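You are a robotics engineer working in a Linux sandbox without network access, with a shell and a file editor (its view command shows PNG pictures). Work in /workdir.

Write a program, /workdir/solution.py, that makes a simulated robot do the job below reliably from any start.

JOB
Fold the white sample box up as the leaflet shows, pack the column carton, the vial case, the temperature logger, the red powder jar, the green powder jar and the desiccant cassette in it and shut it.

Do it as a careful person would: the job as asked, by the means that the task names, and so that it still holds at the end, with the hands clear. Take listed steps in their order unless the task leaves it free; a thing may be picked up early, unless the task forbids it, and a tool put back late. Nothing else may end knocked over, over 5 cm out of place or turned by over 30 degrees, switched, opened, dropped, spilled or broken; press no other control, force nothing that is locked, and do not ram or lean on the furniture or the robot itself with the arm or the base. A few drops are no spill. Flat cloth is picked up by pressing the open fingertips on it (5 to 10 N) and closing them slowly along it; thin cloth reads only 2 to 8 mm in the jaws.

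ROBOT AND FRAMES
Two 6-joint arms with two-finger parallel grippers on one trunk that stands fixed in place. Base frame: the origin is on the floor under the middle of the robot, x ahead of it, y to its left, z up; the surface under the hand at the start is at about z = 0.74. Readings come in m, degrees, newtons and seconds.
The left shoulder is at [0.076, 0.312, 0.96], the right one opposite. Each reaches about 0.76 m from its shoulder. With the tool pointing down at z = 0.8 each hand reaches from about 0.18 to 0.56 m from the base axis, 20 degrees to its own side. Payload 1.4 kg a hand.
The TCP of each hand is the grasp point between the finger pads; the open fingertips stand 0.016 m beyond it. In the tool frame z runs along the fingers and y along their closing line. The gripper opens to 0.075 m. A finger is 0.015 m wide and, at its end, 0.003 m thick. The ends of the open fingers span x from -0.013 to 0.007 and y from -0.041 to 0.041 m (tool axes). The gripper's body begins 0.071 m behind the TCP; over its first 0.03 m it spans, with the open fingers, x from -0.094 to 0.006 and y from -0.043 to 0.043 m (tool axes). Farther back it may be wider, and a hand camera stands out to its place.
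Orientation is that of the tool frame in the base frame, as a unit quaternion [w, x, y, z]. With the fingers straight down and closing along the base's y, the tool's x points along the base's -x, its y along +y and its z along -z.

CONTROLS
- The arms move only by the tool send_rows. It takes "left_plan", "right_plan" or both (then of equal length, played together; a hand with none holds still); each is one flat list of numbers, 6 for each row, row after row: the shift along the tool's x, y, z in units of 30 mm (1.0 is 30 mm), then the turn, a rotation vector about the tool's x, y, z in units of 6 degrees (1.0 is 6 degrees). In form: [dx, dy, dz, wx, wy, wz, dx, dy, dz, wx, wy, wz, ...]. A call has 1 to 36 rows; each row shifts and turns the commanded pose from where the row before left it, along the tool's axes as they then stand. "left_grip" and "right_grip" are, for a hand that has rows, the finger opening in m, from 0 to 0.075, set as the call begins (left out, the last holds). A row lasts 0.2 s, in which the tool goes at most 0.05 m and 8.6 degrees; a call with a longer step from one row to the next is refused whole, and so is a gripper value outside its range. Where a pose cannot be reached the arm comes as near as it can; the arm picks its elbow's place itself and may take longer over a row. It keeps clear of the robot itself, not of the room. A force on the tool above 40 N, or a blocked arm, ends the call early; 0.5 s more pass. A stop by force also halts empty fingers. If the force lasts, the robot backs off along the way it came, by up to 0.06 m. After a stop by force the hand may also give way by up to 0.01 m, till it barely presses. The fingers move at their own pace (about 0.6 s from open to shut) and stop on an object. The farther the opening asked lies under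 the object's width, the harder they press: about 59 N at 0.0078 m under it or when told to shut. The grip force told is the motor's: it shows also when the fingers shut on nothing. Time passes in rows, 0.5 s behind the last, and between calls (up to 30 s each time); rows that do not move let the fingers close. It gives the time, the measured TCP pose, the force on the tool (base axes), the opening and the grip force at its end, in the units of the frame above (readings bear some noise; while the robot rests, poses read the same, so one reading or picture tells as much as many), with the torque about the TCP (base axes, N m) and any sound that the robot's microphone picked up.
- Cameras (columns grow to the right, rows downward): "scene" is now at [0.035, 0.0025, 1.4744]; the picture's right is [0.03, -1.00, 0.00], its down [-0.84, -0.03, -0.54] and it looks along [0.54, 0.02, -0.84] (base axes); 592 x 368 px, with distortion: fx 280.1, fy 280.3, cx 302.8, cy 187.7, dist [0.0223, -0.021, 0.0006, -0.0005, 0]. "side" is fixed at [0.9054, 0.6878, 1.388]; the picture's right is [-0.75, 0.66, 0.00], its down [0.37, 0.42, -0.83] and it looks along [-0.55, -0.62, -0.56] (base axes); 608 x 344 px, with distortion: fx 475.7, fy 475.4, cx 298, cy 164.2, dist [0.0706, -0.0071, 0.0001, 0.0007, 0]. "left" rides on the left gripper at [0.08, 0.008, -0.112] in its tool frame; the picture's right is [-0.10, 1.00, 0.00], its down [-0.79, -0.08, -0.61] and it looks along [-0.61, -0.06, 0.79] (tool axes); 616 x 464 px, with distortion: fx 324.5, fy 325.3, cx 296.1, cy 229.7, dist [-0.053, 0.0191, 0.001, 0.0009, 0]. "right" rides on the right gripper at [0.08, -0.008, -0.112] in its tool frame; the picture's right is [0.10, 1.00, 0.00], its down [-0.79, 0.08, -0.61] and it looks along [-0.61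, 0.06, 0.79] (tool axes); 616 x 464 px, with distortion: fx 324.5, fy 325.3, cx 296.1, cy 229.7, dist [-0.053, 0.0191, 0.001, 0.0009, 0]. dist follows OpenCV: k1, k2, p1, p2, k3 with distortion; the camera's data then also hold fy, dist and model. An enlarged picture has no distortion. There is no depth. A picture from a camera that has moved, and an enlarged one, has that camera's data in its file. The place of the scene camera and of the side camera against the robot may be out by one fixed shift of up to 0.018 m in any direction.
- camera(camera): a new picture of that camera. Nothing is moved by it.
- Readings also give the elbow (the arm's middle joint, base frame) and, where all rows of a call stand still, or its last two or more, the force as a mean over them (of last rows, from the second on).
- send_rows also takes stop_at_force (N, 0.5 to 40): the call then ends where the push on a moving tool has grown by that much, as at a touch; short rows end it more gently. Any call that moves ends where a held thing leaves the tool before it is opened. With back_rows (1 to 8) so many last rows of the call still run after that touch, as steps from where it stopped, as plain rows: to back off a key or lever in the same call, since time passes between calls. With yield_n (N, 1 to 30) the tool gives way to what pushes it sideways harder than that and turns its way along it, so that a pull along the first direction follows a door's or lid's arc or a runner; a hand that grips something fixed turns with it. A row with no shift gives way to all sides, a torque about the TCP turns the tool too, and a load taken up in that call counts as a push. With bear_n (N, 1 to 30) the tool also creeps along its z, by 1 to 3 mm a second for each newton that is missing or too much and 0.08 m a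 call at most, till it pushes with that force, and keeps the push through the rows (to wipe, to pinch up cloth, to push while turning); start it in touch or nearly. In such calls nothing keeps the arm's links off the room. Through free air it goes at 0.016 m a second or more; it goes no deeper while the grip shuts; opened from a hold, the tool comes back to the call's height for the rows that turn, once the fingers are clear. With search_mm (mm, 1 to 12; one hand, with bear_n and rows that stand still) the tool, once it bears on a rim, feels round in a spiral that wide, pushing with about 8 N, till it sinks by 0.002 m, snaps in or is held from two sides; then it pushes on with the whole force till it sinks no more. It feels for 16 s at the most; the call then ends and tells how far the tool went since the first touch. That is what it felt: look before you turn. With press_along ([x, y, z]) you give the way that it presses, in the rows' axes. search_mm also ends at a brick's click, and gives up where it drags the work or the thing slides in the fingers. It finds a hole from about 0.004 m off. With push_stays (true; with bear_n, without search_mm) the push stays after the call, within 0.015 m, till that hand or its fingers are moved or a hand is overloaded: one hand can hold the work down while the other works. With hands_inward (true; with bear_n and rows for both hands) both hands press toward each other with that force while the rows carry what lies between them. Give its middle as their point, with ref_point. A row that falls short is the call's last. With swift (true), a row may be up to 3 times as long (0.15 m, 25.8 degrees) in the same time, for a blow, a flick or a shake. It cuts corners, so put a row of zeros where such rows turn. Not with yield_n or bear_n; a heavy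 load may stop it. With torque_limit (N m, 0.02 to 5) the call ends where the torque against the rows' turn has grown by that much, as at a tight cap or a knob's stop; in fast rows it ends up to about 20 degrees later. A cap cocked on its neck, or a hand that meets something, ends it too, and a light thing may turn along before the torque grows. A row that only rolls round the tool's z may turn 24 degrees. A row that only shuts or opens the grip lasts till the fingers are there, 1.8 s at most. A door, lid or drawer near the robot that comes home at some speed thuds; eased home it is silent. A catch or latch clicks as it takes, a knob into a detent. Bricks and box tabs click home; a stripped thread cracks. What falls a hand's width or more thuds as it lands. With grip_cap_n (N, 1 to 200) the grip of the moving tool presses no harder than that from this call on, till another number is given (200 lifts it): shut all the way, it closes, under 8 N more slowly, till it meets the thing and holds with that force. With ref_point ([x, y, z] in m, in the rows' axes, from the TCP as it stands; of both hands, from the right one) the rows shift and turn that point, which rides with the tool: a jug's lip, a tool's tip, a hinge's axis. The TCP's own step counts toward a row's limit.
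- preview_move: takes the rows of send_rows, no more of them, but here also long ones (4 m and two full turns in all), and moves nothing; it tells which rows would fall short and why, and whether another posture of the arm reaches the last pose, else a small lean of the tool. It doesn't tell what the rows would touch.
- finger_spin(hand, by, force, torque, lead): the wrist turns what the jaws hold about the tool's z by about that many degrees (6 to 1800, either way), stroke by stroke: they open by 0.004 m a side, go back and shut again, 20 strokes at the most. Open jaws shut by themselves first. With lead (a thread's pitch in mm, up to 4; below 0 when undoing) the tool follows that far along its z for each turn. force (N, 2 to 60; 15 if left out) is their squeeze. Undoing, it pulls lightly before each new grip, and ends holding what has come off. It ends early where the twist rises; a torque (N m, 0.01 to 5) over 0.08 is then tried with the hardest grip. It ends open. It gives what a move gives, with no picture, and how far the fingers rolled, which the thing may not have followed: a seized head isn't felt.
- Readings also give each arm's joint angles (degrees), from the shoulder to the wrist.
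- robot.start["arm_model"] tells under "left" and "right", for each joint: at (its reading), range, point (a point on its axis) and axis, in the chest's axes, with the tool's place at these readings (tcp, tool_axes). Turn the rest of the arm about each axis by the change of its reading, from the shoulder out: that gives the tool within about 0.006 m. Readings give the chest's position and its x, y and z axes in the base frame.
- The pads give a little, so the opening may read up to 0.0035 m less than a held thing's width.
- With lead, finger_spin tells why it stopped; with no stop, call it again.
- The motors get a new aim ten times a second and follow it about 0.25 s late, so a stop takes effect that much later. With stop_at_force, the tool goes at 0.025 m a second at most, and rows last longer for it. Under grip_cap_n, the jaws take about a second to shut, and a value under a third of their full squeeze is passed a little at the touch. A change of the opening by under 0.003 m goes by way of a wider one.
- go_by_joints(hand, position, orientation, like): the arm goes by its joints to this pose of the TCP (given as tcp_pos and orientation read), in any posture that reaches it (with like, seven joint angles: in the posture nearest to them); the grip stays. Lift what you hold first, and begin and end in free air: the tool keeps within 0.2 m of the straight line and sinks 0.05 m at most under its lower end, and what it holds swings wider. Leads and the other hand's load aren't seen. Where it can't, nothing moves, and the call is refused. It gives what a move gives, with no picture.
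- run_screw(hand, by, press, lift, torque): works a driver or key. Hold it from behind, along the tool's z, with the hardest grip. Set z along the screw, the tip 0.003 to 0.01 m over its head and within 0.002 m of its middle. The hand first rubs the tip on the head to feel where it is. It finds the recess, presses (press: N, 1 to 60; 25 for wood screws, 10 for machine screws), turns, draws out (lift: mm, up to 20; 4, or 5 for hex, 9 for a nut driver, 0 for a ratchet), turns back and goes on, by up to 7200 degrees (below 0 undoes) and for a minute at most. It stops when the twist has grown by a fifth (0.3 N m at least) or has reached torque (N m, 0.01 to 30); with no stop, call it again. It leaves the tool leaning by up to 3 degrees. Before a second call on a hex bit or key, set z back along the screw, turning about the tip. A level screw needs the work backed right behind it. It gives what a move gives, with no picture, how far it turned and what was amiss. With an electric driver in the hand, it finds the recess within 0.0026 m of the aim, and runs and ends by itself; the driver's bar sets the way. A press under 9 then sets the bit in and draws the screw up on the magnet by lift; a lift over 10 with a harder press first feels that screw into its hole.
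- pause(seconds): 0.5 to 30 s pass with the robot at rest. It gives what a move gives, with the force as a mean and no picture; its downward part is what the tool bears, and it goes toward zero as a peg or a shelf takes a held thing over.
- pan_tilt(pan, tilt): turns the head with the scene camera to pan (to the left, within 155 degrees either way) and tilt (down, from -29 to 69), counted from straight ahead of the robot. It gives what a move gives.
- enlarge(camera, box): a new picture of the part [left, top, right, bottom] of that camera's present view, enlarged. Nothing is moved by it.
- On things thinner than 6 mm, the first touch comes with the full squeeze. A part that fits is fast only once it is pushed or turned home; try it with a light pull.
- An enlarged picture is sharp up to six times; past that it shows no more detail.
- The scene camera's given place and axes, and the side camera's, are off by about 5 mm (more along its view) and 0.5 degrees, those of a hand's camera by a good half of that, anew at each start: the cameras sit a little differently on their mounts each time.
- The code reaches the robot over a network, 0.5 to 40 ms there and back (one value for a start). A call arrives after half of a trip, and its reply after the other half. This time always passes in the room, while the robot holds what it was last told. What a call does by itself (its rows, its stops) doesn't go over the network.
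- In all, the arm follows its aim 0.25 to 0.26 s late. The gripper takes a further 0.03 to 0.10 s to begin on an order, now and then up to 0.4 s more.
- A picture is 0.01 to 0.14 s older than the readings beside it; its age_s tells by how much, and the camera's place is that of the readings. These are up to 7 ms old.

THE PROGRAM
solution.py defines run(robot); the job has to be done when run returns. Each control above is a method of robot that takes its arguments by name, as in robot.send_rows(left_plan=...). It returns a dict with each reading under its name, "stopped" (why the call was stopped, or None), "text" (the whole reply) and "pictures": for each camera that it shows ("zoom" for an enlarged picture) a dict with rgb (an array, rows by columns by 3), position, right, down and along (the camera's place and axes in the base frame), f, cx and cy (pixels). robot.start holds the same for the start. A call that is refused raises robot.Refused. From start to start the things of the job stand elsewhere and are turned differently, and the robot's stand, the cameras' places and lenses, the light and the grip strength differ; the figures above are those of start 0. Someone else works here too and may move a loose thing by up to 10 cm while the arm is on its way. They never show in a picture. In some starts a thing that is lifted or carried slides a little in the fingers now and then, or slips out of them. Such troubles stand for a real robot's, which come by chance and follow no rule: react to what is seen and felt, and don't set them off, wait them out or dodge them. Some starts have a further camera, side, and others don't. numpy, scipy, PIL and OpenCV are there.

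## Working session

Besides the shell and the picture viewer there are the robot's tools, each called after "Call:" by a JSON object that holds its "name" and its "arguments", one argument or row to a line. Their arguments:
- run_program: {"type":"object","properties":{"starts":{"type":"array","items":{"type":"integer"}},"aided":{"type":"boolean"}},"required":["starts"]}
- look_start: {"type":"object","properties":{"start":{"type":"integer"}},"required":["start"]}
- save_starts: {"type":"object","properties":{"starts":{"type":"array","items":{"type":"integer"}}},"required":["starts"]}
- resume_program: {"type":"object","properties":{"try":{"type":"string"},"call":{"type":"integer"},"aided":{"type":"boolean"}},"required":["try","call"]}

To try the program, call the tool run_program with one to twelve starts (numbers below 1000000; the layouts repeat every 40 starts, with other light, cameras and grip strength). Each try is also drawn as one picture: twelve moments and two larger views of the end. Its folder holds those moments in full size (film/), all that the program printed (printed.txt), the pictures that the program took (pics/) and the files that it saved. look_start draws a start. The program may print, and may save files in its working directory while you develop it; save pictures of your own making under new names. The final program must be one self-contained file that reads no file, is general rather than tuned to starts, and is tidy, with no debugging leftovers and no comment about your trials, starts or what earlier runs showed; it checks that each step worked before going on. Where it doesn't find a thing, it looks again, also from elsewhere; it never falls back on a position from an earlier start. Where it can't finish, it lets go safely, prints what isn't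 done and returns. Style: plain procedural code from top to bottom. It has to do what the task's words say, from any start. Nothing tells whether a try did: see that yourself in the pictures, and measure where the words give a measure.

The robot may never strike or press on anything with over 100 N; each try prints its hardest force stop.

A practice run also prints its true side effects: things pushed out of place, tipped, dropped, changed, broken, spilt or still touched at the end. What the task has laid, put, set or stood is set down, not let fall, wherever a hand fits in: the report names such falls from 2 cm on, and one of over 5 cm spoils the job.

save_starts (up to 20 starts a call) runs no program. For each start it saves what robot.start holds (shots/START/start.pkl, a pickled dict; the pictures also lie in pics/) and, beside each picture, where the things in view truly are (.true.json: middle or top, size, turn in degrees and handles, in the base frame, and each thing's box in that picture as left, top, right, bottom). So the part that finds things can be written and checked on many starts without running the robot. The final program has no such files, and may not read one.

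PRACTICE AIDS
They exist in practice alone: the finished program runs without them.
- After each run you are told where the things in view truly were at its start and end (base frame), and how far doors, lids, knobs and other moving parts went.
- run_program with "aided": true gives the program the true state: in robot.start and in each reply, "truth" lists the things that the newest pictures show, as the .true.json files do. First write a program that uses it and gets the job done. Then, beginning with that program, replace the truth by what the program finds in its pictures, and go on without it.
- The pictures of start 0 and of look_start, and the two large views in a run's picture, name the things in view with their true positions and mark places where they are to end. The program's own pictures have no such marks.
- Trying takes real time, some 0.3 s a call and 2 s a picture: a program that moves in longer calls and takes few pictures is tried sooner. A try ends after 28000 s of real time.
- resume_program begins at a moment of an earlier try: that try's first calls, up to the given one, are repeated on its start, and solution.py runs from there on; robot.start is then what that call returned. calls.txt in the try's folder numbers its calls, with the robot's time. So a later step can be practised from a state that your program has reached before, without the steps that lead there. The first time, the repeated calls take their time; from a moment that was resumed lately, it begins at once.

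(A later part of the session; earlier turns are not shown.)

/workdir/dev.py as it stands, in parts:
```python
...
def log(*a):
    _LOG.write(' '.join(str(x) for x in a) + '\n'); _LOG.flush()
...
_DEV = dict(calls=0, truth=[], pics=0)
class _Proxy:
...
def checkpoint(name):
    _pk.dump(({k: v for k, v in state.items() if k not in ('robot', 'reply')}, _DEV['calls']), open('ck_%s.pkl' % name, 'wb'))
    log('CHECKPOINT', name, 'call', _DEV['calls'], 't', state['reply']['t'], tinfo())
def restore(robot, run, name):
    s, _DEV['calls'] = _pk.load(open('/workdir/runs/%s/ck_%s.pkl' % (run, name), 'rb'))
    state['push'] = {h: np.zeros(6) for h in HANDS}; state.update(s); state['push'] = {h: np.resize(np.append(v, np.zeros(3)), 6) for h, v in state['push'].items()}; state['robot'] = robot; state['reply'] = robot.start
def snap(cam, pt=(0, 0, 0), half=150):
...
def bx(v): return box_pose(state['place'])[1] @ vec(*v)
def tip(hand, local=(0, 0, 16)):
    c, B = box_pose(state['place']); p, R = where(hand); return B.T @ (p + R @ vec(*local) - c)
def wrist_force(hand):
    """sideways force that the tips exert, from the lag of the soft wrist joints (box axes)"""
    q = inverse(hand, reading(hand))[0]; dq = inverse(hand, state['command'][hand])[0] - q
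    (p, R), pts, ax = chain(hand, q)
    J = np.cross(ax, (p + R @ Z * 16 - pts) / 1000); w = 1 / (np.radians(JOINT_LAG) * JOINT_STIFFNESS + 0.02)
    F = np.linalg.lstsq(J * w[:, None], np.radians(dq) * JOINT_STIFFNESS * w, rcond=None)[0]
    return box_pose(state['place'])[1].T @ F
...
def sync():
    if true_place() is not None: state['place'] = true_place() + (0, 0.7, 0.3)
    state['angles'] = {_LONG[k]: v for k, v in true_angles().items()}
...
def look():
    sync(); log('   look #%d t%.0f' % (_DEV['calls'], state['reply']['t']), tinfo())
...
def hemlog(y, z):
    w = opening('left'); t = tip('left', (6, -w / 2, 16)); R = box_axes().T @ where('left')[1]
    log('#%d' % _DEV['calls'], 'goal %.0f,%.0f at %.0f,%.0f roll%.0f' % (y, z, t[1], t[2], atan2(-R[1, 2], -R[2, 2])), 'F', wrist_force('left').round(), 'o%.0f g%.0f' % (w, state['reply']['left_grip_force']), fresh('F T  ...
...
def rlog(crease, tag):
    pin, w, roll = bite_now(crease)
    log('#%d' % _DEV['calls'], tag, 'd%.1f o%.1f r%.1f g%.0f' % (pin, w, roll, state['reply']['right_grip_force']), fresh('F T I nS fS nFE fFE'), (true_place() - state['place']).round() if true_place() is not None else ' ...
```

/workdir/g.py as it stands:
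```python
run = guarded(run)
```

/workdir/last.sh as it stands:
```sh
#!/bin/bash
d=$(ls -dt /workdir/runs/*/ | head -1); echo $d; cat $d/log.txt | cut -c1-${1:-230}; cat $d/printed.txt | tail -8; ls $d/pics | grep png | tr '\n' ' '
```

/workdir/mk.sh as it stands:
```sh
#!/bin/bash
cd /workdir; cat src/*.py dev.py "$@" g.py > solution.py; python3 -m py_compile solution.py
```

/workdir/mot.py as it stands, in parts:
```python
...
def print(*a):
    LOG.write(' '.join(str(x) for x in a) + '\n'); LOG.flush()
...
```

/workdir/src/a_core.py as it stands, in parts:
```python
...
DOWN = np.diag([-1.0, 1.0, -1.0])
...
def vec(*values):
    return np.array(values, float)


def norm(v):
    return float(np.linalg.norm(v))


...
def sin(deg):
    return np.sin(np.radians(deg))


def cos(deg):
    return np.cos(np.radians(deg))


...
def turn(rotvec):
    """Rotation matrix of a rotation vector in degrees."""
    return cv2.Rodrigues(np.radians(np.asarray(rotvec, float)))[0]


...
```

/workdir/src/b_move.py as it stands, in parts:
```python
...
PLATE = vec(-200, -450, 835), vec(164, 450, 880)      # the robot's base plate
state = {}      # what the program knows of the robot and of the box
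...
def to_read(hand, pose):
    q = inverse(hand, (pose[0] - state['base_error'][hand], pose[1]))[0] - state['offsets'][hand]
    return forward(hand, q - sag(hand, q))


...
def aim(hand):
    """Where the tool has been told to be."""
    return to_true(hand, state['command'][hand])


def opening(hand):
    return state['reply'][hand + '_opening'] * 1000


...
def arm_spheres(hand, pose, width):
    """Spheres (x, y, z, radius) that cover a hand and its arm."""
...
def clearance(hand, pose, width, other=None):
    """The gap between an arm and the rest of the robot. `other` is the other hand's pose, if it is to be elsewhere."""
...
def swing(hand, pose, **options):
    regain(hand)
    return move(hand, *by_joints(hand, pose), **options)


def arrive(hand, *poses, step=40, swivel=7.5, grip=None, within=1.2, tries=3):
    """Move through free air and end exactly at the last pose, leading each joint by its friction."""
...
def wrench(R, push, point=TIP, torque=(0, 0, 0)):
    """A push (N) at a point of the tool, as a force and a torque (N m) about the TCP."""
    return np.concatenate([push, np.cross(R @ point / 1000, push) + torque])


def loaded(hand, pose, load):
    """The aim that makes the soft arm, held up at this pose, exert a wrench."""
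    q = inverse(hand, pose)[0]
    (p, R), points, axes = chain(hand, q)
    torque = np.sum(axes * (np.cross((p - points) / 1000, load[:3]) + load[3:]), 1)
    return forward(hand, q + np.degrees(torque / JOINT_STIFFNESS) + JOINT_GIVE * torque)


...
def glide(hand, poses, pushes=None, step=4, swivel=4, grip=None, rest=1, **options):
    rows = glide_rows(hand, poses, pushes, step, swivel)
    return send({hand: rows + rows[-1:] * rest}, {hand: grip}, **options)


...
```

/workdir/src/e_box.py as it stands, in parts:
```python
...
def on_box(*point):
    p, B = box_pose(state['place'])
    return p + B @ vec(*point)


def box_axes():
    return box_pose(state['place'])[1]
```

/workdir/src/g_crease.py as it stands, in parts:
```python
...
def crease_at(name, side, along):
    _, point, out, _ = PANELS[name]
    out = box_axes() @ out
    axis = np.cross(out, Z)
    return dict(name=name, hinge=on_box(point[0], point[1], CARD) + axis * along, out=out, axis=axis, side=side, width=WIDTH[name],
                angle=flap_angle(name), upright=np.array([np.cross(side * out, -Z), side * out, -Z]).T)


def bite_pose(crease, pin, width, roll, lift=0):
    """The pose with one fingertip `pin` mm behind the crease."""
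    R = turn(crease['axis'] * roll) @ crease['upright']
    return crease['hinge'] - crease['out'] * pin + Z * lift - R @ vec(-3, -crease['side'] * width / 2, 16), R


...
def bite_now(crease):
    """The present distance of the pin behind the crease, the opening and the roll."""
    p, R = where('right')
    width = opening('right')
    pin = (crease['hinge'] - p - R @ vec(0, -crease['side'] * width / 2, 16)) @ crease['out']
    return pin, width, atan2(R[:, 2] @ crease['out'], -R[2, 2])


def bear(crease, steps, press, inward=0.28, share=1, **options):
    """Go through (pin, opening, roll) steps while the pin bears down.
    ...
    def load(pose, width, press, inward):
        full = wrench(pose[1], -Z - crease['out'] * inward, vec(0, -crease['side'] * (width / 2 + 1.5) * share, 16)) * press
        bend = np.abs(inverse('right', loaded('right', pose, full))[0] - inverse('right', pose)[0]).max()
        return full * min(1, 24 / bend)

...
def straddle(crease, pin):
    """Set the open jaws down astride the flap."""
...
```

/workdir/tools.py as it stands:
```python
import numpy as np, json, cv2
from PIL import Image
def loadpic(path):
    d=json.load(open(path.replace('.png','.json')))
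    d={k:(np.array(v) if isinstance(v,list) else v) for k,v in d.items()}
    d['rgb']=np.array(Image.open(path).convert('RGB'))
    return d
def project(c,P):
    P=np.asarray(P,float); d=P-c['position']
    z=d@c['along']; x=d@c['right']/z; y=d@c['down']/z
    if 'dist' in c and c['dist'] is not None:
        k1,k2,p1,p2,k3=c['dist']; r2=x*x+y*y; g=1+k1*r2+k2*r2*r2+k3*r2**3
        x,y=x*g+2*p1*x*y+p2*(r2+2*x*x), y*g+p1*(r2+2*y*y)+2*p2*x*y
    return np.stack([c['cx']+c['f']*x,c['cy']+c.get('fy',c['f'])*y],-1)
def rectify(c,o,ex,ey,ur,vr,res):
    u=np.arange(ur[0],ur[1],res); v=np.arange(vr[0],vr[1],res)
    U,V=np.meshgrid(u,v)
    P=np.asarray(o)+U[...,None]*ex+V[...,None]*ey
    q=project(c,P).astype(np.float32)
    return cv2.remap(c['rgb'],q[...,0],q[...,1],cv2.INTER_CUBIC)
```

```bash
cd /workdir && ls runs | tail -8; cat runs/056_start17/log.txt | cut -c1-200; ls runs/056_start17/pics runs/056_start17; cat runs/057*/log.txt | cut -c1-160 | head -30; ls v | head -50
```

```text
050_start17
051_start17
052_start17
053_start17
054_start17
055_start17
056_start17
057_start17
   look #253 t508 nS=86 fS=84 nFE=84 fFE=84 nBE=86 fBE~86 T=2 I=72 box [ 377. -211.    2.]
#253 -- front wall d-25 o75 r0 N-0 f2 g0 lag4  b-1
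   look #262 t524 nS=86 fS=84 nFE=84 fFE=84 nBE=86 fBE~86 F=14 T=2 I=73 box [ 377. -214.    2.]
#262 -- front wall d1 o75 r-0 N-0 f2 g0 lag2  b-1
   look #271 t539 nS=86 fS=84 nFE=84 fFE=84 nBE=85 fBE~86 F=26 T=2 I=73 box [ 378. -214.    2.]
#276 rolled d19.8 o51.2 r19.1 g0 F=67 T=2 I=65 nS=85 fS=84 nFE=86 fFE=86 [-1.  0. -0.]
#277 F80 d19.2 o47.3 r30.5 g0 F=82 T=2 I=65 nS=85 fS=83 nFE=88 fFE=88 [-1.  0. -0.]
   look #280 t558 nS=85 fS=82 nFE=85 fFE=85 nBE~85 fBE=86 F=45 T=2 I=65 box [ 377. -214.    2.]
CHECKPOINT front call 280 t 558.4 nS=85 fS=82 nFE=85 fFE=85 nBE~85 fBE=86 F=45 T=2 I=65 box [ 377. -214.    2.]
#285 F58 d27.3 o61.1 r12.0 g0 F=59 T=1 I=73 nS=85 fS=82 nFE=85 fFE=85 [ 1.  0. -0.]
#286 F73 d27.5 o55.4 r24.0 g0 F=76 T=1 I=73 nS=84 fS=82 nFE=87 fFE=87 [ 1.  0. -0.]
#287 F86 d27.2 o51.3 r34.2 g0 F=88 T=1 I=73 nS=84 fS=81 nFE=89 fFE=89 [ 1.  0. -0.]
CHECKPOINT die call 287 t 573.6 nS=84 fS=81 nFE=89 fFE=89 nBE~85 fBE=86 F=88 T=1 I=73 box [ 378. -213.    2.]
#290 goal 63,80 at 64,79 roll28 F [-1. -2. -3.] o46 g0 F=88 T=1 I=73 nS=84 fS=81 nFE=89 fFE=89 [ 0. -1. -0.]
#291 goal 57,61 at 64,59 roll27 F [ 0. -3. -6.] o46 g0 F=88 T=3 I=90 nS=84 fS=81 nFE=89 fFE=89 [ 0. -1. -0.]
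   gap -7
  #292 TEXT ["left hand out of reach, approached as far as the arm can: row 2 (row 2: the arm would meet the robot's body; short by 0.012 m and 2.0 degrees)"]
#292 goal 57,53 at 65,55 roll27 F [0. 0. 0.] o46 g1 F=88 T=4 I=95 nS=84 fS=81 nFE=89 fFE=89 [ 0. -1. -0.]
   gap -1
CHECKPOINT plunged call 292 t 580.8 nS=84 fS=81 nFE=89 fFE=89 nBE~85 fBE=86 F=88 T=4 I=95 box [ 378. -213.    2.]
runs/056_start17:
calls.txt
ck_die.pkl
ck_front.pkl
ck_plunged.pkl
film
film.png
log.txt
pics
printed.txt
solution.py

runs/056_start17/pics:
349_zoom.json
349_zoom.png
   look #287 t574 nS=84 fS=81 nFE=89 fFE=89 nBE~85 fBE=86 F=88 T=1 I=73 box [ 378. -213.    2.]
0 0 60 45 x -85 [(-2, 23, 19), (-9, 23, 19)] 23, 24, 25, 26, 27, 28, 29, 30
0 0 45 25 x -115 [(15, 23, 19), (0, 23, 19)] 17, 18, 19, 20, 21, 22, 23, 24
0 20 60 45 x -25 [(-7, 23, 19), (-7, 23, 18)] 35, 36 (row 27: the arm would 
0 20 45 25 x -150 [(54, 23, 11), (45, 23, 11)]  12, 13, 14, 15, 16, 17, 18, 1
0 35 60 45 x -150 [(33, 23, 11), (28, 23, 11)]  12, 13, 14, 15, 16, 17, 18, 1
0 35 45 25 x -150 [(29, 23, 10), (26, 23, 10)]  12, 13, 14, 15, 16, 17, 18, 1
15 0 60 45 ok every row is in reach
15 0 45 25 ok every row is in reach
15 20 60 45 ok every row is in reach
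15 20 45 25 x -150 [(88, 23, 11), (81, 23, 11)]  12, 13, 14, 15, 16, 17, 18, 1
15 35 60 45 x -150 [(74, 23, 11), (70, 23, 11)]  12, 13, 14, 15, 16, 17, 18, 1
15 35 45 25 x -150 [(68, 23, 10), (66, 23, 10)]  12, 13, 14, 15, 16, 17, 18, 1
28 0 60 45 ok every row is in reach
28 0 45 25 ok every row is in reach
28 20 60 45 x -150 [(110, 2, 7), (119, 1, 7)]  12, 13, 14, 15, 16, 17, 18, 1
28 20 45 25 x -150 [(101, 2, 7), (110, 2, 7)]  12, 13, 14, 15, 16, 17, 18, 1
28 35 60 45 x -150 [(115, 23, 11), (112, 23, 11)]  12, 13, 14, 15, 16, 17, 18, 1
28 35 45 25 x -150 [(107, 23, 10), (105, 23, 10)]  12, 13, 14, 15, 16, 17, 18, 1
42 0 60 45 ok every row is in reach
42 0 45 25 x -150 [(64, 2, 5), (76, 2, 7)]  12, 13, 14, 15, 16, 17, 18, 1
42 20 60 45 x -150 [(117, 2, 5), (122, 1, 7)]  12, 13, 14, 15, 16, 17, 18, 1
42 20 45 25 x -150 [(106, 2, 5), (114, 1, 7)]  12, 13, 14, 15, 16, 17, 18, 1
42 35 60 45 x -150 [(141, 5, 4), (129, 0, 7)]  12, 13, 14, 15, 16, 17, 18, 1
42 35 45 25 x -150 [(138, 2, 5), (124, 4, 4)]  12, 13, 14, 15, 16, 17, 18, 1
left hand would fall short: row 2, 3, 4, 5, 6, 7, 8, 9, 10, 11, 12, 13, 14, 15, 16, 17, 18, 19, 20, 21, 22, 23, 24, 25, 26, 27, 28, 29, 30, 31, 32, 33, 34, 35, 
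S17.pkl
a.png
rect.png
scenes0.png
scenes1.png
```

View /workdir/start0/pics/000_scene.png

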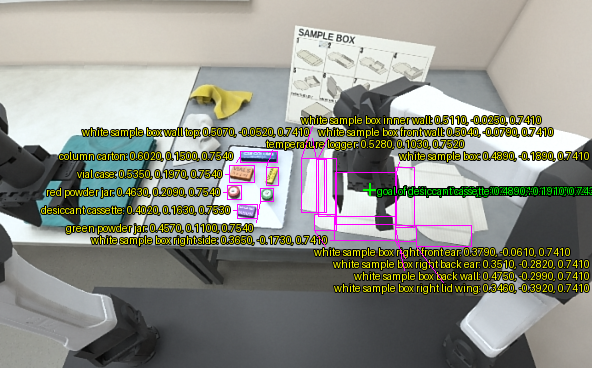

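```bash
cd /workdir && cat > e29.py <<'EOF'
def hp(y,z,roll,width,lean=0,x=-66):
    R = box_axes() @ turn(-X * roll) @ turn(-Y * lean) @ DOWN
    return on_box(x, y, z) - R @ vec(6, -width / 2, 16), R
def front_opening(pin, roll, angle):
    return (pin + 49.5 * cos(angle) + 1.5 * sin(angle)) * cos(roll) + (49.5 * sin(angle) - 1.3) * sin(roll)
def stand_front(goal, x=5):
    crease = crease_at('front wall', 1, x)
    pin = min(69 - crease['width'] * cos(crease['angle']) - 1.3 * sin(crease['angle']), 33)
    if not straddle(crease, pin): return crease
    bear(crease, [(pin, 75, -2)], 17, 0.15, share=0.9)
    for roll, angle in (12, 58), (24, 73), (34, goal):
        pin = bite_now(crease)[0] - 2; w = min(front_opening(pin, roll, angle), 72)
        bear(crease, [(pin + 2, w, roll)], 18, 0.22, rest=2, grip=w, grip_cap_n=40); rlog(crease, 'F%d' % angle)
    return crease
def gap():
    log('   gap %.0f' % clearance('left', aim('left'), opening('left'), aim('right')))
def run(robot):
    robot = _Proxy(robot); restore(robot, '056_start17', 'front'); look(); _DEV['trace'] = False
    swing('left', hp(150, 110, 28, 44), grip=44, grip_cap_n=200)
    crease = stand_front(85); sync(); checkpoint('die')
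    arrive('left', hp(63, 98, 28, 46), hp(63, 80, 28, 46), step=15, within=2, grip=46); hemlog(63, 80)
    for beta, f in ((-8, 2), (8, 5), (25, 7), (42, 8), (58, 8)):
        y, z = 89 - 32 * cos(beta), 57 - 32 * sin(beta)
        pose = hp(y, z, 28, 46)
        ok = glide('left', [pose], [wrench(pose[1], bx((0, f * sin(max(beta, 0)), -f * cos(beta))), vec(6, -23, 16))], rest=2); hemlog(y, z); gap()
        if not ok or tip('left', (6, -23, 16))[2] > z + 14: break
    checkpoint('plunged'); snap('side', (0, 60, 30), 130)
EOF
./mk.sh e29.py
```

```text
(no output)
```

Call:
{"name": "resume_program", "arguments": {
  "try": "056_start17",
  "call": 280,
  "aided": true
}}

```text
start 17: the program ran to its end; ended at 584 s after 14 calls; force stops 0; side effects: sample box is still touched; sample box roll is still touched; sample box inner is still touched; picture: runs/058_start17/film.png
truly, at the start (base frame, m): white sample box middle [0.433, -0.177, 0.741], turned 175.0 degrees; column carton middle [0.537, 0.143, 0.754], turned -93.0 degrees; white sample box inside top [0.433, -0.178, 0.743], turned 175.0 degrees; vial case middle [0.471, 0.191, 0.754], turned -102.0 degrees; temperature logger middle [0.462, 0.098, 0.752], turned -16.0 degrees; red powder jar middle [0.4, 0.206, 0.754], turned -96.0 degrees; green powder jar middle [0.39, 0.107, 0.754], turned -96.0 degrees; desiccant cassette middle [0.338, 0.162, 0.753], turned -101.0 degrees; steel sample tray middle [0.437, 0.152, 0.746], turned -96.0 degrees; white sample box right front ear middle [0.317, -0.054, 0.741], turned to -0.0 degrees (shut 90.0, open 0.0); white sample box right side middle [0.307, -0.166, 0.741], turned to 0.0 degrees (shut 90.0, open 0.0); white sample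 box inner wall middle [0.446, -0.012, 0.741], turned to -0.0 degrees (shut 90.0, open 0.0); white sample box wall top middle [0.444, -0.039, 0.741], turned to -0.0 degrees (shut 90.0, open 0.0); white sample box front wall middle [0.442, -0.066, 0.741], turned to -0.0 degrees (shut 90.0, open 0.0); white sample box right back ear middle [0.299, -0.276, 0.741], turned to 0.0 degrees (shut 90.0, open 0.0); white sample box back wall middle [0.424, -0.287, 0.741], turned to -0.0 degrees (shut 90.0, open 0.0)
truly, at the end (base frame, m): white sample box middle [0.378, -0.213, 0.741], turned -178.0 degrees; column carton middle [0.537, 0.143, 0.754], turned -93.0 degrees; white sample box inside top [0.378, -0.215, 0.743], turned -178.0 degrees; vial case middle [0.471, 0.191, 0.754], turned -102.0 degrees; temperature logger middle [0.462, 0.098, 0.752], turned -16.0 degrees; red powder jar middle [0.4, 0.206, 0.754], turned -96.0 degrees; green powder jar middle [0.39, 0.107, 0.754], turned -96.0 degrees; desiccant cassette middle [0.338, 0.162, 0.753], turned -101.0 degrees; white sample box front wall middle [0.375, -0.127, 0.766], turned to 90.1 degrees (shut 90.0, open 0.0); white sample box wall top middle [0.375, -0.127, 0.793], turned to 2.0 degrees (shut 90.0, open 0.0); white sample box inner wall middle [0.376, -0.15, 0.801], turned to 77.2 degrees (shut 90.0, open 0.0); white sample box left front ear middle [0.451, -0.127, 0.769], turned to 89.7 degrees (shut 90.0, open 0.0); white sample box right side middle [0.274, -0.217, 0.766], turned to 83.9 degrees (shut 90.0, open 0.0); white sample box left side middle [0.483, -0.21, 0.765], turned to 81.8 degrees (shut 90.0, open 0.0); white sample box right back ear middle [0.304, -0.301, 0.768], turned to 85.3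 degrees (shut 90.0, open 0.0); white sample box left back ear middle [0.459, -0.296, 0.769], turned to 85.4 degrees (shut 90.0, open 0.0)
truly, parts that move: white sample box right front ear turns from 90 (shut) to 0 (open) degrees: -0 at the start, -0 to 89.7 on the way, 89.7 at the end; white sample box right side turns from 90 (shut) to 0 (open) degrees: 0 at the start, 0 to 85.7 on the way, 83.9 at the end; white sample box inner wall turns from 90 (shut) to 0 (open) degrees: -0 at the start, -0 to 89 on the way, 77.2 at the end; white sample box wall top turns from 90 (shut) to 0 (open) degrees: -0 at the start, -0 to 5.2 on the way, 2 at the end; white sample box front wall turns from 90 (shut) to 0 (open) degrees: -0 at the start, -0 to 90.1 on the way, 90.1 at the end; white sample box right back ear turns from 90 (shut) to 0 (open) degrees: 0 at the start, 0 to 85.5 on the way, 85.3 at the end; white sample box back wall turns from 90 (shut) to 0 (open) degrees: -0 at the start, -0 to -0 on the way, -0 at the end; white sample box left front ear turns from 90 (shut) to 0 (open) degrees: 84.5 at the start, 84.3 to 89.7 on the way, 89.7 at the end
```

```bash
cd /workdir && ./last.sh
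```

```text
/workdir/runs/058_start17/
   look #280 t558 nS=85 fS=82 nFE=85 fFE=85 nBE~85 fBE=86 F=45 T=2 I=65 box [ 377. -214.    2.]
#285 F58 d26.6 o61.1 r12.3 g0 F=59 T=1 I=73 nS=85 fS=82 nFE=85 fFE=85 [ 1.  0. -0.]
#286 F73 d27.0 o55.4 r23.9 g0 F=75 T=1 I=73 nS=84 fS=82 nFE=87 fFE=87 [ 1.  0. -0.]
#287 F85 d26.6 o51.3 r34.2 g0 F=88 T=1 I=73 nS=84 fS=82 nFE=89 fFE=89 [ 1.  0. -0.]
CHECKPOINT die call 287 t 573.4 nS=84 fS=82 nFE=89 fFE=89 nBE=85 fBE~86 F=88 T=1 I=73 box [ 378. -213.    2.]
#290 goal 63,80 at 63,80 roll28 F [-1. -2. -3.] o46 g0 F=88 T=1 I=73 nS=84 fS=82 nFE=89 fFE=89 [ 0. -1. -0.]
#291 goal 57,61 at 63,66 roll28 F [-1. -3. -5.] o46 g0 F=88 T=2 I=75 nS=84 fS=82 nFE=89 fFE=89 [ 0. -1. -0.]
   gap 25
#292 goal 57,53 at 63,65 roll28 F [-1. -3. -9.] o46 g1 F=89 T=2 I=75 nS=84 fS=82 nFE=90 fFE=89 [ 0. -1. -0.]
   gap 34
#293 goal 60,43 at 63,63 roll29 F [ -1.  -1. -11.] o46 g2 F=90 T=2 I=77 nS=84 fS=82 nFE=90 fFE=90 [ 0. -1. -0.]
   gap 33
CHECKPOINT plunged call 293 t 583.6 nS=84 fS=82 nFE=90 fFE=90 nBE=85 fBE~86 F=90 T=2 I=77 box [ 378. -213.    2.]
351_zoom.png 
```

View /workdir/runs/058_start17/pics/351_zoom.png

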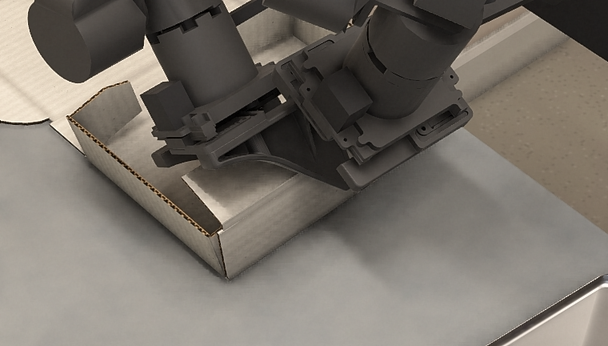

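```bash
cd /workdir && sed -i 's/lean=0,x=-66/lean=11,x=-79/; s/def stand_front(goal, x=5)/def stand_front(goal, x=14)/' e29.py && sed -i "s/log('   gap %.0f' % clearance('left', aim('left'), opening('left'), aim('right')))/log('   gap %.0f' % clearance('left', aim('left'), opening('left'), aim('right')), 'Fr', wrist_force('right').round())/" e29.py && ./mk.sh e29.py
```

```text
(no output)
```

Call:
{"name": "resume_program", "arguments": {
  "try": "056_start17",
  "call": 280,
  "aided": true
}}

```text
start 17: the program ran to its end; ended at 582 s after 14 calls; force stops 0; side effects: sample box is still touched; sample box inner is still touched; picture: runs/059_start17/film.png
truly, at the start (base frame, m): white sample box middle [0.433, -0.177, 0.741], turned 175.0 degrees; column carton middle [0.537, 0.143, 0.754], turned -93.0 degrees; white sample box inside top [0.433, -0.178, 0.743], turned 175.0 degrees; vial case middle [0.471, 0.191, 0.754], turned -102.0 degrees; temperature logger middle [0.462, 0.098, 0.752], turned -16.0 degrees; red powder jar middle [0.4, 0.206, 0.754], turned -96.0 degrees; green powder jar middle [0.39, 0.107, 0.754], turned -96.0 degrees; desiccant cassette middle [0.338, 0.162, 0.753], turned -101.0 degrees; steel sample tray middle [0.437, 0.152, 0.746], turned -96.0 degrees; white sample box right front ear middle [0.317, -0.054, 0.741], turned to -0.0 degrees (shut 90.0, open 0.0); white sample box right side middle [0.307, -0.166, 0.741], turned to 0.0 degrees (shut 90.0, open 0.0); white sample box inner wall middle [0.446, -0.012, 0.741], turned to -0.0 degrees (shut 90.0, open 0.0); white sample box wall top middle [0.444, -0.039, 0.741], turned to -0.0 degrees (shut 90.0, open 0.0); white sample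 box front wall middle [0.442, -0.066, 0.741], turned to -0.0 degrees (shut 90.0, open 0.0); white sample box right back ear middle [0.299, -0.276, 0.741], turned to 0.0 degrees (shut 90.0, open 0.0); white sample box back wall middle [0.424, -0.287, 0.741], turned to -0.0 degrees (shut 90.0, open 0.0)
truly, at the end (base frame, m): white sample box middle [0.377, -0.213, 0.741], turned -178.0 degrees; column carton middle [0.537, 0.143, 0.754], turned -93.0 degrees; white sample box inside top [0.377, -0.214, 0.743], turned -178.0 degrees; vial case middle [0.471, 0.191, 0.754], turned -102.0 degrees; temperature logger middle [0.462, 0.098, 0.752], turned -16.0 degrees; red powder jar middle [0.4, 0.206, 0.754], turned -96.0 degrees; green powder jar middle [0.39, 0.107, 0.754], turned -96.0 degrees; desiccant cassette middle [0.338, 0.162, 0.753], turned -101.0 degrees; white sample box inner wall middle [0.375, -0.145, 0.781], turned to 120.9 degrees (shut 90.0, open 0.0); white sample box front wall middle [0.374, -0.126, 0.766], turned to 89.9 degrees (shut 90.0, open 0.0); white sample box wall top middle [0.374, -0.126, 0.793], turned to 8.2 degrees (shut 90.0, open 0.0); white sample box left front ear middle [0.449, -0.127, 0.768], turned to 89.6 degrees (shut 90.0, open 0.0); white sample box right side middle [0.274, -0.216, 0.766], turned to 84.1 degrees (shut 90.0, open 0.0); white sample box left side middle [0.481, -0.209, 0.766], turned to 84.1 degrees (shut 90.0, open 0.0); white sample box left back ear middle [0.458, -0.295, 0.768], turned to 85.5 degrees (shut 90.0, open 0.0); white sample box right back ear middle [0.303, -0.301, 0.768], turned to 85.3 degrees (shut 90.0, open 0.0)
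truly, parts that move: white sample box right front ear turns from 90 (shut) to 0 (open) degrees: -0 at the start, -0 to 89.6 on the way, 89.6 at the end; white sample box right side turns from 90 (shut) to 0 (open) degrees: 0 at the start, 0 to 84.6 on the way, 84.1 at the end; white sample box inner wall turns from 90 (shut) to 0 (open) degrees: -0 at the start, -0 to 120.9 on the way, 120.9 at the end; white sample box wall top turns from 90 (shut) to 0 (open) degrees: -0 at the start, -0 to 8.2 on the way, 8.2 at the end; white sample box front wall turns from 90 (shut) to 0 (open) degrees: -0 at the start, -0 to 89.9 on the way, 89.9 at the end; white sample box right back ear turns from 90 (shut) to 0 (open) degrees: 0 at the start, 0 to 85.3 on the way, 85.3 at the end; white sample box back wall turns from 90 (shut) to 0 (open) degrees: -0 at the start, -0 to -0 on the way, -0 at the end; white sample box left front ear turns from 90 (shut) to 0 (open) degrees: 84.8 at the start, 84.7 to 89.6 on the way, 89.6 at the end
```

```bash
cd /workdir && ./last.sh
```

```text
/workdir/runs/059_start17/
   look #280 t558 nS=85 fS=82 nFE=85 fFE=85 nBE~85 fBE=86 F=45 T=2 I=65 box [ 377. -214.    2.]
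#285 F58 d27.5 o61.9 r12.1 g0 F=59 T=1 I=73 nS=85 fS=82 nFE=85 fFE=85 [ 0.  1. -0.]
#286 F73 d27.7 o56.3 r23.8 g0 F=76 T=1 I=73 nS=84 fS=82 nFE=87 fFE=87 [ 0.  1. -0.]
#287 F85 d27.4 o52.0 r34.0 g0 F=88 T=1 I=73 nS=84 fS=82 nFE=89 fFE=89 [ 0.  1. -0.]
CHECKPOINT die call 287 t 573.4 nS=84 fS=82 nFE=89 fFE=89 nBE~85 fBE=86 F=88 T=1 I=73 box [ 377. -212.    2.]
#290 goal 63,80 at 63,79 roll28 F [-1. -2. -4.] o46 g0 F=88 T=1 I=73 nS=84 fS=82 nFE=89 fFE=89 [ 0. -2. -0.]
#291 goal 57,61 at 63,59 roll27 F [-0. -2. -5.] o46 g0 F=88 T=3 I=89 nS=84 fS=82 nFE=89 fFE=89 [ 0. -2. -0.]
   gap 7 Fr [  1.  -3. -16.]
#292 goal 57,53 at 65,51 roll27 F [-1. -2. -7.] o46 g0 F=88 T=5 I=107 nS=84 fS=82 nFE=89 fFE=89 [ 0. -2. -0.]
   gap -1 Fr [  1.  -3. -16.]
  #293 TEXT ["left hand out of reach, approached as far as the arm can: row 3 (row 3: the arm would meet the robot's body; short by 0.004 m and 1.0 degrees)"]
#293 goal 60,43 at 68,40 roll27 F [0. 0. 0.] o46 g2 F=90 T=8 I=121 nS=84 fS=84 nFE=90 fFE=90 [ 0. -2. -0.]
   gap 11 Fr [  1.  -3. -16.]
CHECKPOINT plunged call 293 t 582.4 nS=84 fS=84 nFE=90 fFE=90 nBE~85 fBE=86 F=90 T=8 I=121 box [ 377. -213.    2.]
351_zoom.png 
```

```bash
cd /workdir && cat off.py | head -40; cat > t1.py <<'EOF'
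from off import *
import pickle
s,_=pickle.load(open('runs/059_start17/ck_die.pkl','rb')); state.update(s)
def hp(y,z,roll,width,lean=11,x=-79):
    R = box_axes() @ turn(-X * roll) @ turn(-Y * lean) @ DOWN
    return on_box(x, y, z) - R @ vec(6, -width / 2, 16), R
rc=state['command']['right']
for lean in (0,11,20):
  for y,z,f in ((57,53,(0,0.7,-5)),(60,43,(0,3,-6.3)),(65,36,(0,5.3,-6)),(72,30,(0,6.8,-4.2))):
    p=hp(y,z,28,46,lean); L=loaded('left',p,wrench(p[1],box_axes()@vec(*f),vec(6,-23,16))); L=to_read('left',L)
    a=arm_spheres('left',L,46); b=arm_spheres('right',rc,52)
    D=np.linalg.norm(a[:,None,:3]-b[:,:3],axis=2)-a[:,None,3]-b[:,3]
    pl=np.linalg.norm(a[:,:3]-np.clip(a[:,:3],*PLATE),axis=1)-a[:,3]
    i,j=np.unravel_index(D.argmin(),D.shape)
    print(lean,y,z,'arm',round(D.min()),i,j,'plate',[(k,round(pl[k])) for k in np.argsort(pl)[:3]], 'lag',(L[0]-to_read('left',p)[0]).round())
EOF
python3 t1.py
```

```text
import glob,pickle,os,json
for _f in sorted(glob.glob('/workdir/src/*.py')): exec(compile(open(_f).read(),_f,'exec'))
from tools import loadpic
from PIL import Image
np.set_printoptions(suppress=True,linewidth=200,precision=1)
class _R: pass
def begin_off(start):
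    r=_R(); r.start=pickle.load(open(f'/workdir/shots/{start}/start.pkl','rb')); begin(r)
def load_ck(run,name):
    s,_=pickle.load(open(f'/workdir/runs/{run}/ck_{name}.pkl','rb')); state.update(s)
def view_off(path):
    pic=loadpic(path); kind=os.path.basename(path)[4:-4]
    if kind in HANDS:
        read=compose(given_pose(pic),invert(state['mount'][kind]))
        v=make_view(pic,hand_camera_pose(kind,to_true(kind,read))); v.update(hand=kind,read=read)
    else:
        v=make_view(pic,nudged(given_pose(pic),state['scene_error'])); v['given']=given_pose(pic)
    return v
def dots(im,px,col,r=1):
    for q in np.clip(px,-999,9999): cv2.circle(im,(int(round(q[0])),int(round(q[1]))),r,col,-1)
def grid(ims,cols,path='/workdir/v/a.png',sc=1):
    h=max(i.shape[0] for i in ims); w=max(i.shape[1] for i in ims)
    W=np.zeros((h*((len(ims)+cols-1)//cols),w*cols,3),np.uint8)
    for k,i in enumerate(ims): W[(k//cols)*h:(k//cols)*h+i.shape[0],(k%cols)*w:(k%cols)*w+i.shape[1]]=i
    if sc!=1: W=cv2.resize(W,None,fx=sc,fy=sc,interpolation=cv2.INTER_AREA)
    Image.fromarray(W).save(path)
0 57 53 arm 48 1 7 plate [(np.int64(9), 31), (np.int64(10), 74), (np.int64(11), 111)] lag [ -9.  25. -29.]
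0 60 43 arm 56 1 5 plate [(np.int64(9), 27), (np.int64(10), 73), (np.int64(11), 109)] lag [-16.  44. -42.]
0 65 36 arm 68 1 5 plate [(np.int64(9), 24), (np.int64(10), 73), (np.int64(11), 108)] lag [-21.  56. -46.]
0 72 30 arm 74 1 5 plate [(np.int64(9), 25), (np.int64(10), 74), (np.int64(11), 109)] lag [-21.  56. -41.]
11 57 53 arm 61 1 7 plate [(np.int64(9), 4), (np.int64(10), 78), (np.int64(7), 95)] lag [-13.  29. -32.]
11 60 43 arm 71 1 5 plate [(np.int64(9), -1), (np.int64(10), 77), (np.int64(7), 90)] lag [-21.  51. -46.]
11 65 36 arm 83 1 5 plate [(np.int64(9), -3), (np.int64(10), 77), (np.int64(7), 89)] lag [-25.  65. -50.]
11 72 30 arm 88 1 5 plate [(np.int64(9), -2), (np.int64(10), 77), (np.int64(7), 90)] lag [-24.  65. -46.]
20 57 53 arm 69 0 5 plate [(np.int64(9), -15), (np.int64(8), 77), (np.int64(7), 78)] lag [-15.  32. -34.]
20 60 43 arm 80 1 5 plate [(np.int64(9), -20), (np.int64(22), 70), (np.int64(8), 72)] lag [-23.  56. -49.]
20 65 36 arm 93 1 5 plate [(np.int64(9), -13), (np.int64(22), 66), (np.int64(8), 70)] lag [-26.  71. -55.]
20 72 30 arm 97 1 5 plate [(np.int64(9), -10), (np.int64(22), 67), (np.int64(21), 70)] lag [-24.  71. -50.]
```

```bash
cd /workdir && cat > e30.py <<'EOF'
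def hp(y,z,roll,width,lean=6,x=-79):
    R = box_axes() @ turn(-X * roll) @ turn(-Y * lean) @ DOWN
    return on_box(x, y, z) - R @ vec(6, -width / 2, 16), R
def leave_front(crease):
    pin, width, roll = bite_now(crease)
    bear(crease, [(pin, 75, roll)], 10, 0, step=9, grip=75, grip_cap_n=200)
    glide('right', [bite_pose(crease, pin + 2, 75, roll, 4), bite_pose(crease, max(pin, 25), 75, roll * 0.8, 25), bite_pose(crease, 25, 75, roll * 0.3, 85)], step=14, swivel=7, rest=0)
def gap():
    log('   gap %.0f' % clearance('left', aim('left'), opening('left'), aim('right')), 'Fr', wrist_force('right').round())
def run(robot):
    robot = _Proxy(robot); restore(robot, '059_start17', 'die'); look(); _DEV['trace'] = False
    crease = crease_at('front wall', 1, 14)
    arrive('left', hp(63, 98, 28, 46), hp(63, 80, 28, 46), step=15, within=2, grip=46); hemlog(63, 80)
    for beta, f in ((-8, 2), (8, 5), (25, 7), (42, 8), (58, 8)):
        y, z = 89 - 32 * cos(beta), 57 - 32 * sin(beta)
        pose = hp(y, z, 28 if beta < 50 else 22, 46)
        ok = glide('left', [pose], [wrench(pose[1], bx((0, f * sin(max(beta, 0)), -f * cos(beta))), vec(6, -23, 16))], rest=2); hemlog(y, z); gap()
        if not ok or tip('left', (6, -23, 16))[2] > z + 14: return
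    checkpoint('plunged')
    for y, z, roll, w, fy, fz in ((73, 27, 16, 28, 6, -5), (75, 26, 12, 16, 2, -6)):
        pose = hp(y, z, roll, w)
        ok = glide('left', [pose], [wrench(pose[1], bx((0, fy, fz)))], grip=w if w > 20 else 0, grip_cap_n=55, rest=3); hemlog(y, z); gap()
        if not ok: break
    checkpoint('pinched'); snap('side', (0, 60, 30), 130)
EOF
./mk.sh e30.py
```

```text
(no output)
```

Call:
{"name": "resume_program", "arguments": {
  "try": "059_start17",
  "call": 287,
  "aided": true
}}

```text
start 17: the program ran to its end; ended at 589 s after 11 calls; force stops 0; side effects: sample box is still touched; sample box front is still touched; sample box inner is still touched; sample box left side is still touched; picture: runs/060_start17/film.png
truly, at the start (base frame, m): white sample box middle [0.433, -0.177, 0.741], turned 175.0 degrees; column carton middle [0.537, 0.143, 0.754], turned -93.0 degrees; white sample box inside top [0.433, -0.178, 0.743], turned 175.0 degrees; vial case middle [0.471, 0.191, 0.754], turned -102.0 degrees; temperature logger middle [0.462, 0.098, 0.752], turned -16.0 degrees; red powder jar middle [0.4, 0.206, 0.754], turned -96.0 degrees; green powder jar middle [0.39, 0.107, 0.754], turned -96.0 degrees; desiccant cassette middle [0.338, 0.162, 0.753], turned -101.0 degrees; steel sample tray middle [0.437, 0.152, 0.746], turned -96.0 degrees; white sample box right front ear middle [0.317, -0.054, 0.741], turned to -0.0 degrees (shut 90.0, open 0.0); white sample box right side middle [0.307, -0.166, 0.741], turned to 0.0 degrees (shut 90.0, open 0.0); white sample box inner wall middle [0.446, -0.012, 0.741], turned to -0.0 degrees (shut 90.0, open 0.0); white sample box wall top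 middle [0.444, -0.039, 0.741], turned to -0.0 degrees (shut 90.0, open 0.0); white sample box front wall middle [0.442, -0.066, 0.741], turned to -0.0 degrees (shut 90.0, open 0.0); white sample box right back ear middle [0.299, -0.276, 0.741], turned to 0.0 degrees (shut 90.0, open 0.0); white sample box back wall middle [0.424, -0.287, 0.741], turned to -0.0 degrees (shut 90.0, open 0.0)
truly, at the end (base frame, m): white sample box middle [0.376, -0.212, 0.741], turned -179.0 degrees; column carton middle [0.537, 0.143, 0.754], turned -93.0 degrees; white sample box inside top [0.376, -0.213, 0.743], turned -179.0 degrees; vial case middle [0.471, 0.191, 0.754], turned -102.0 degrees; temperature logger middle [0.462, 0.098, 0.752], turned -16.0 degrees; red powder jar middle [0.4, 0.206, 0.754], turned -96.0 degrees; green powder jar middle [0.39, 0.107, 0.754], turned -96.0 degrees; desiccant cassette middle [0.338, 0.162, 0.753], turned -101.0 degrees; white sample box inner wall middle [0.375, -0.138, 0.773], turned to 126.6 degrees (shut 90.0, open 0.0); white sample box front wall middle [0.375, -0.125, 0.766], turned to 90.5 degrees (shut 90.0, open 0.0); white sample box wall top middle [0.375, -0.127, 0.793], turned to 31.2 degrees (shut 90.0, open 0.0); white sample box left front ear middle [0.448, -0.127, 0.767], turned to 89.8 degrees (shut 90.0, open 0.0); white sample box right side middle [0.273, -0.214, 0.766], turned to 86.5 degrees (shut 90.0, open 0.0); white sample box left side middle [0.479, -0.21, 0.766], turned to 86.5 degrees (shut 90.0, open 0.0); white sample box right back ear middle [0.302, -0.299, 0.767], turned to 85.3 degrees (shut 90.0, open 0.0); white sample box left back ear middle [0.454, -0.295, 0.767], turned to 85.4 degrees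 (shut 90.0, open 0.0)
truly, parts that move: white sample box right front ear turns from 90 (shut) to 0 (open) degrees: -0 at the start, -0 to 89.8 on the way, 89.8 at the end; white sample box right side turns from 90 (shut) to 0 (open) degrees: 0 at the start, 0 to 86.5 on the way, 86.5 at the end; white sample box inner wall turns from 90 (shut) to 0 (open) degrees: -0 at the start, -0 to 126.6 on the way, 126.6 at the end; white sample box wall top turns from 90 (shut) to 0 (open) degrees: -0 at the start, -0 to 31.2 on the way, 31.2 at the end; white sample box front wall turns from 90 (shut) to 0 (open) degrees: -0 at the start, -0 to 90.5 on the way, 90.5 at the end; white sample box right back ear turns from 90 (shut) to 0 (open) degrees: 0 at the start, 0 to 85.3 on the way, 85.3 at the end; white sample box back wall turns from 90 (shut) to 0 (open) degrees: -0 at the start, -0 to -0 on the way, -0 at the end; white sample box left front ear turns from 90 (shut) to 0 (open) degrees: 84.8 at the start, 84.7 to 89.8 on the way, 89.8 at the end
```

```bash
cd /workdir && ./last.sh
```

```text
/workdir/runs/060_start17/
   look #287 t573 nS=84 fS=82 nFE=89 fFE=89 nBE~85 fBE=86 F=88 T=1 I=73 box [ 377. -212.    2.]
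#290 goal 63,80 at 63,79 roll28 F [-1. -1. -1.] o46 g0 F=88 T=1 I=73 nS=84 fS=82 nFE=89 fFE=89 [ 0. -2. -0.]
#291 goal 57,61 at 63,60 roll27 F [-1. -2. -4.] o46 g0 F=88 T=3 I=89 nS=84 fS=82 nFE=89 fFE=89 [ 0. -2. -0.]
   gap 18 Fr [  1.  -3. -16.]
#292 goal 57,53 at 64,50 roll27 F [-1. -1. -7.] o46 g1 F=88 T=5 I=108 nS=84 fS=82 nFE=89 fFE=89 [ 0. -2. -0.]
   gap 12 Fr [  1.  -3. -16.]
#293 goal 60,43 at 66,42 roll28 F [ -1.   1. -10.] o46 g3 F=90 T=9 I=121 nS=84 fS=84 nFE=90 fFE=90 [ 0. -2. -0.]
   gap 4 Fr [  1.  -3. -16.]
#294 goal 65,36 at 66,39 roll29 F [ -1.   3. -11.] o47 g3 F=90 T=11 I=122 nS=84 fS=84 nFE=90 fFE=90 [ 0. -2. -0.]
   gap 2 Fr [  1.  -3. -16.]
#295 goal 72,30 at 66,40 roll25 F [ -1.   6. -11.] o47 g4 F=90 T=11 I=123 nS=85 fS=85 nFE=90 fFE=90 [ 0. -2. -0.]
   gap 7 Fr [  1.  -3. -17.]
CHECKPOINT plunged call 295 t 585.7 nS=85 fS=85 nFE=90 fFE=90 nBE~85 fBE=85 F=90 T=11 I=123 box [ 377. -213.    2.]
#296 goal 73,27 at 68,40 roll18 F [ -1.   5. -11.] o28 g3 F=90 T=12 I=124 nS=85 fS=85 nFE=90 fFE=90 [ 0. -1. -1.]
   gap 9 Fr [  1.  -3. -17.]
#297 goal 75,26 at 75,36 roll14 F [-1.  2. -9.] o14 g52 F=90 T=31 I=127 nS=86 fS=86 nFE=90 fFE=90 [-1. -1. -1.]
   gap 13 Fr [  1.  -2. -19.]
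CHECKPOINT pinched call 297 t 589.1 nS=86 fS=86 nFE=90 fFE=90 nBE=85 fBE~85 F=90 T=31 I=127 box [ 376. -212.    1.]
357_zoom.png 
```

```bash
cd /workdir && cat > e31.py <<'EOF'
def hp(y,z,roll,width,lean=3,x=-79):
    R = box_axes() @ turn(-X * roll) @ turn(-Y * lean) @ DOWN
    return on_box(x, y, z) - R @ vec(6, -width / 2, 16), R
def leave_front(crease):
    pin, width, roll = bite_now(crease)
    bear(crease, [(pin, 75, roll)], 10, 0, step=9, grip=75, grip_cap_n=200)
    glide('right', [bite_pose(crease, pin + 2, 75, roll, 4), bite_pose(crease, max(pin, 25), 75, roll * 0.8, 25), bite_pose(crease, 25, 75, roll * 0.3, 85)], step=14, swivel=7, rest=0)
def gap():
    log('   gap %.0f' % clearance('left', aim('left'), opening('left'), aim('right')), 'Fr', wrist_force('right').round())
def run(robot):
    robot = _Proxy(robot); restore(robot, '060_start17', 'pinched'); look(); _DEV['trace'] = False
    crease = crease_at('front wall', 1, 14)
    for y, z, roll, w, fy, fz in ((72, 32, 12, 24, 8, -6), (72, 20, 10, 24, 7, -7), (78, 18, 9, 12, 1, -6)):
        pose = hp(y, z, roll, w)
        ok = glide('left', [pose], [wrench(pose[1], bx((0, fy, fz)))], grip=w if w > 20 else 0, grip_cap_n=200, rest=3); hemlog(y, z); gap()
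        if not ok: break
    checkpoint('deep')
    pin, width, roll = bite_now(crease)
    bear(crease, [(pin, 75, roll)], 10, 0, step=9, grip=75, grip_cap_n=200)
    glide('right', [bite_pose(crease, pin + 2, 75, roll, 4), bite_pose(crease, max(pin, 25), 75, roll, 25), bite_pose(crease, 25, 75, roll, 60), bite_pose(crease, 90, 75, roll, 130)], step=14, swivel=7, rest=0)
    hemlog(0, 0)
    for roll in (3, -3, -9, -15):
        pose = hp(78, 18, roll, 12)
        ok = glide('left', [pose], [wrench(pose[1], bx((0, 0, -12)))], rest=3); hemlog(roll, 0); gap()
    checkpoint('clamped'); snap('side', (0, 60, 30), 130)
EOF
./mk.sh e31.py
```

```text
(no output)
```

Call:
{"name": "resume_program", "arguments": {
  "try": "060_start17",
  "call": 297,
  "aided": true
}}

```text
start 17: the program ran to its end; ended at 602 s after 10 calls; force stops 0; side effects: sample box is still touched; sample box front is still touched; sample box inner is still touched; picture: runs/061_start17/film.png
truly, at the start (base frame, m): white sample box middle [0.433, -0.177, 0.741], turned 175.0 degrees; column carton middle [0.537, 0.143, 0.754], turned -93.0 degrees; white sample box inside top [0.433, -0.178, 0.743], turned 175.0 degrees; vial case middle [0.471, 0.191, 0.754], turned -102.0 degrees; temperature logger middle [0.462, 0.098, 0.752], turned -16.0 degrees; red powder jar middle [0.4, 0.206, 0.754], turned -96.0 degrees; green powder jar middle [0.39, 0.107, 0.754], turned -96.0 degrees; desiccant cassette middle [0.338, 0.162, 0.753], turned -101.0 degrees; steel sample tray middle [0.437, 0.152, 0.746], turned -96.0 degrees; white sample box right front ear middle [0.317, -0.054, 0.741], turned to -0.0 degrees (shut 90.0, open 0.0); white sample box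 right side middle [0.307, -0.166, 0.741], turned to 0.0 degrees (shut 90.0, open 0.0); white sample box inner wall middle [0.446, -0.012, 0.741], turned to -0.0 degrees (shut 90.0, open 0.0); white sample box wall top middle [0.444, -0.039, 0.741], turned to -0.0 degrees (shut 90.0, open 0.0); white sample box front wall middle [0.442, -0.066, 0.741], turned to -0.0 degrees (shut 90.0, open 0.0); white sample box right back ear middle [0.299, -0.276, 0.741], turned to 0.0 degrees (shut 90.0, open 0.0); white sample box back wall middle [0.424, -0.287, 0.741], turned to -0.0 degrees (shut 90.0, open 0.0)
truly, at the end (base frame, m): white sample box middle [0.396, -0.215, 0.745], turned 180.0 degrees; column carton middle [0.537, 0.143, 0.754], turned -93.0 degrees; white sample box inside top [0.396, -0.217, 0.747], turned 180.0 degrees; vial case middle [0.471, 0.191, 0.754], turned -102.0 degrees; temperature logger middle [0.462, 0.098, 0.752], turned -16.0 degrees; red powder jar middle [0.4, 0.206, 0.754], turned -96.0 degrees; green powder jar middle [0.39, 0.107, 0.754], turned -96.0 degrees; desiccant cassette middle [0.338, 0.162, 0.753], turned -101.0 degrees; white sample box inner wall middle [0.397, -0.135, 0.77], turned to 124.1 degrees (shut 90.0, open 0.0); white sample box wall top middle [0.397, -0.13, 0.792], turned to 51.1 degrees (shut 90.0, open 0.0); white sample box front wall middle [0.397, -0.128, 0.766], turned to 90.6 degrees (shut 90.0, open 0.0); white sample box right front ear middle [0.324, -0.13, 0.767], turned to 90.0 degrees (shut 90.0, open 0.0); white sample box left front ear middle [0.47, -0.132, 0.767], turned to 90.0 degrees (shut 90.0, open 0.0); white sample box right side middle [0.294, -0.213, 0.769], turned to 87.9 degrees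 (shut 90.0, open 0.0); white sample box left side middle [0.499, -0.215, 0.769], turned to 87.8 degrees (shut 90.0, open 0.0); white sample box right back ear middle [0.32, -0.299, 0.773], turned to 85.3 degrees (shut 90.0, open 0.0)
truly, parts that move: white sample box right front ear turns from 90 (shut) to 0 (open) degrees: -0 at the start, -0 to 90 on the way, 90 at the end; white sample box right side turns from 90 (shut) to 0 (open) degrees: 0 at the start, 0 to 87.9 on the way, 87.9 at the end; white sample box inner wall turns from 90 (shut) to 0 (open) degrees: -0 at the start, -0 to 127 on the way, 124.1 at the end; white sample box wall top turns from 90 (shut) to 0 (open) degrees: -0 at the start, -0 to 51.1 on the way, 51.1 at the end; white sample box front wall turns from 90 (shut) to 0 (open) degrees: -0 at the start, -0 to 90.6 on the way, 90.6 at the end; white sample box right back ear turns from 90 (shut) to 0 (open) degrees: 0 at the start, 0 to 85.3 on the way, 85.3 at the end; white sample box back wall turns from 90 (shut) to 0 (open) degrees: -0 at the start, -0 to -0 on the way, -0 at the end; white sample box left front ear turns from 90 (shut) to 0 (open) degrees: 89.2 at the start, 89.2 to 90 on the way, 90 at the end
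```

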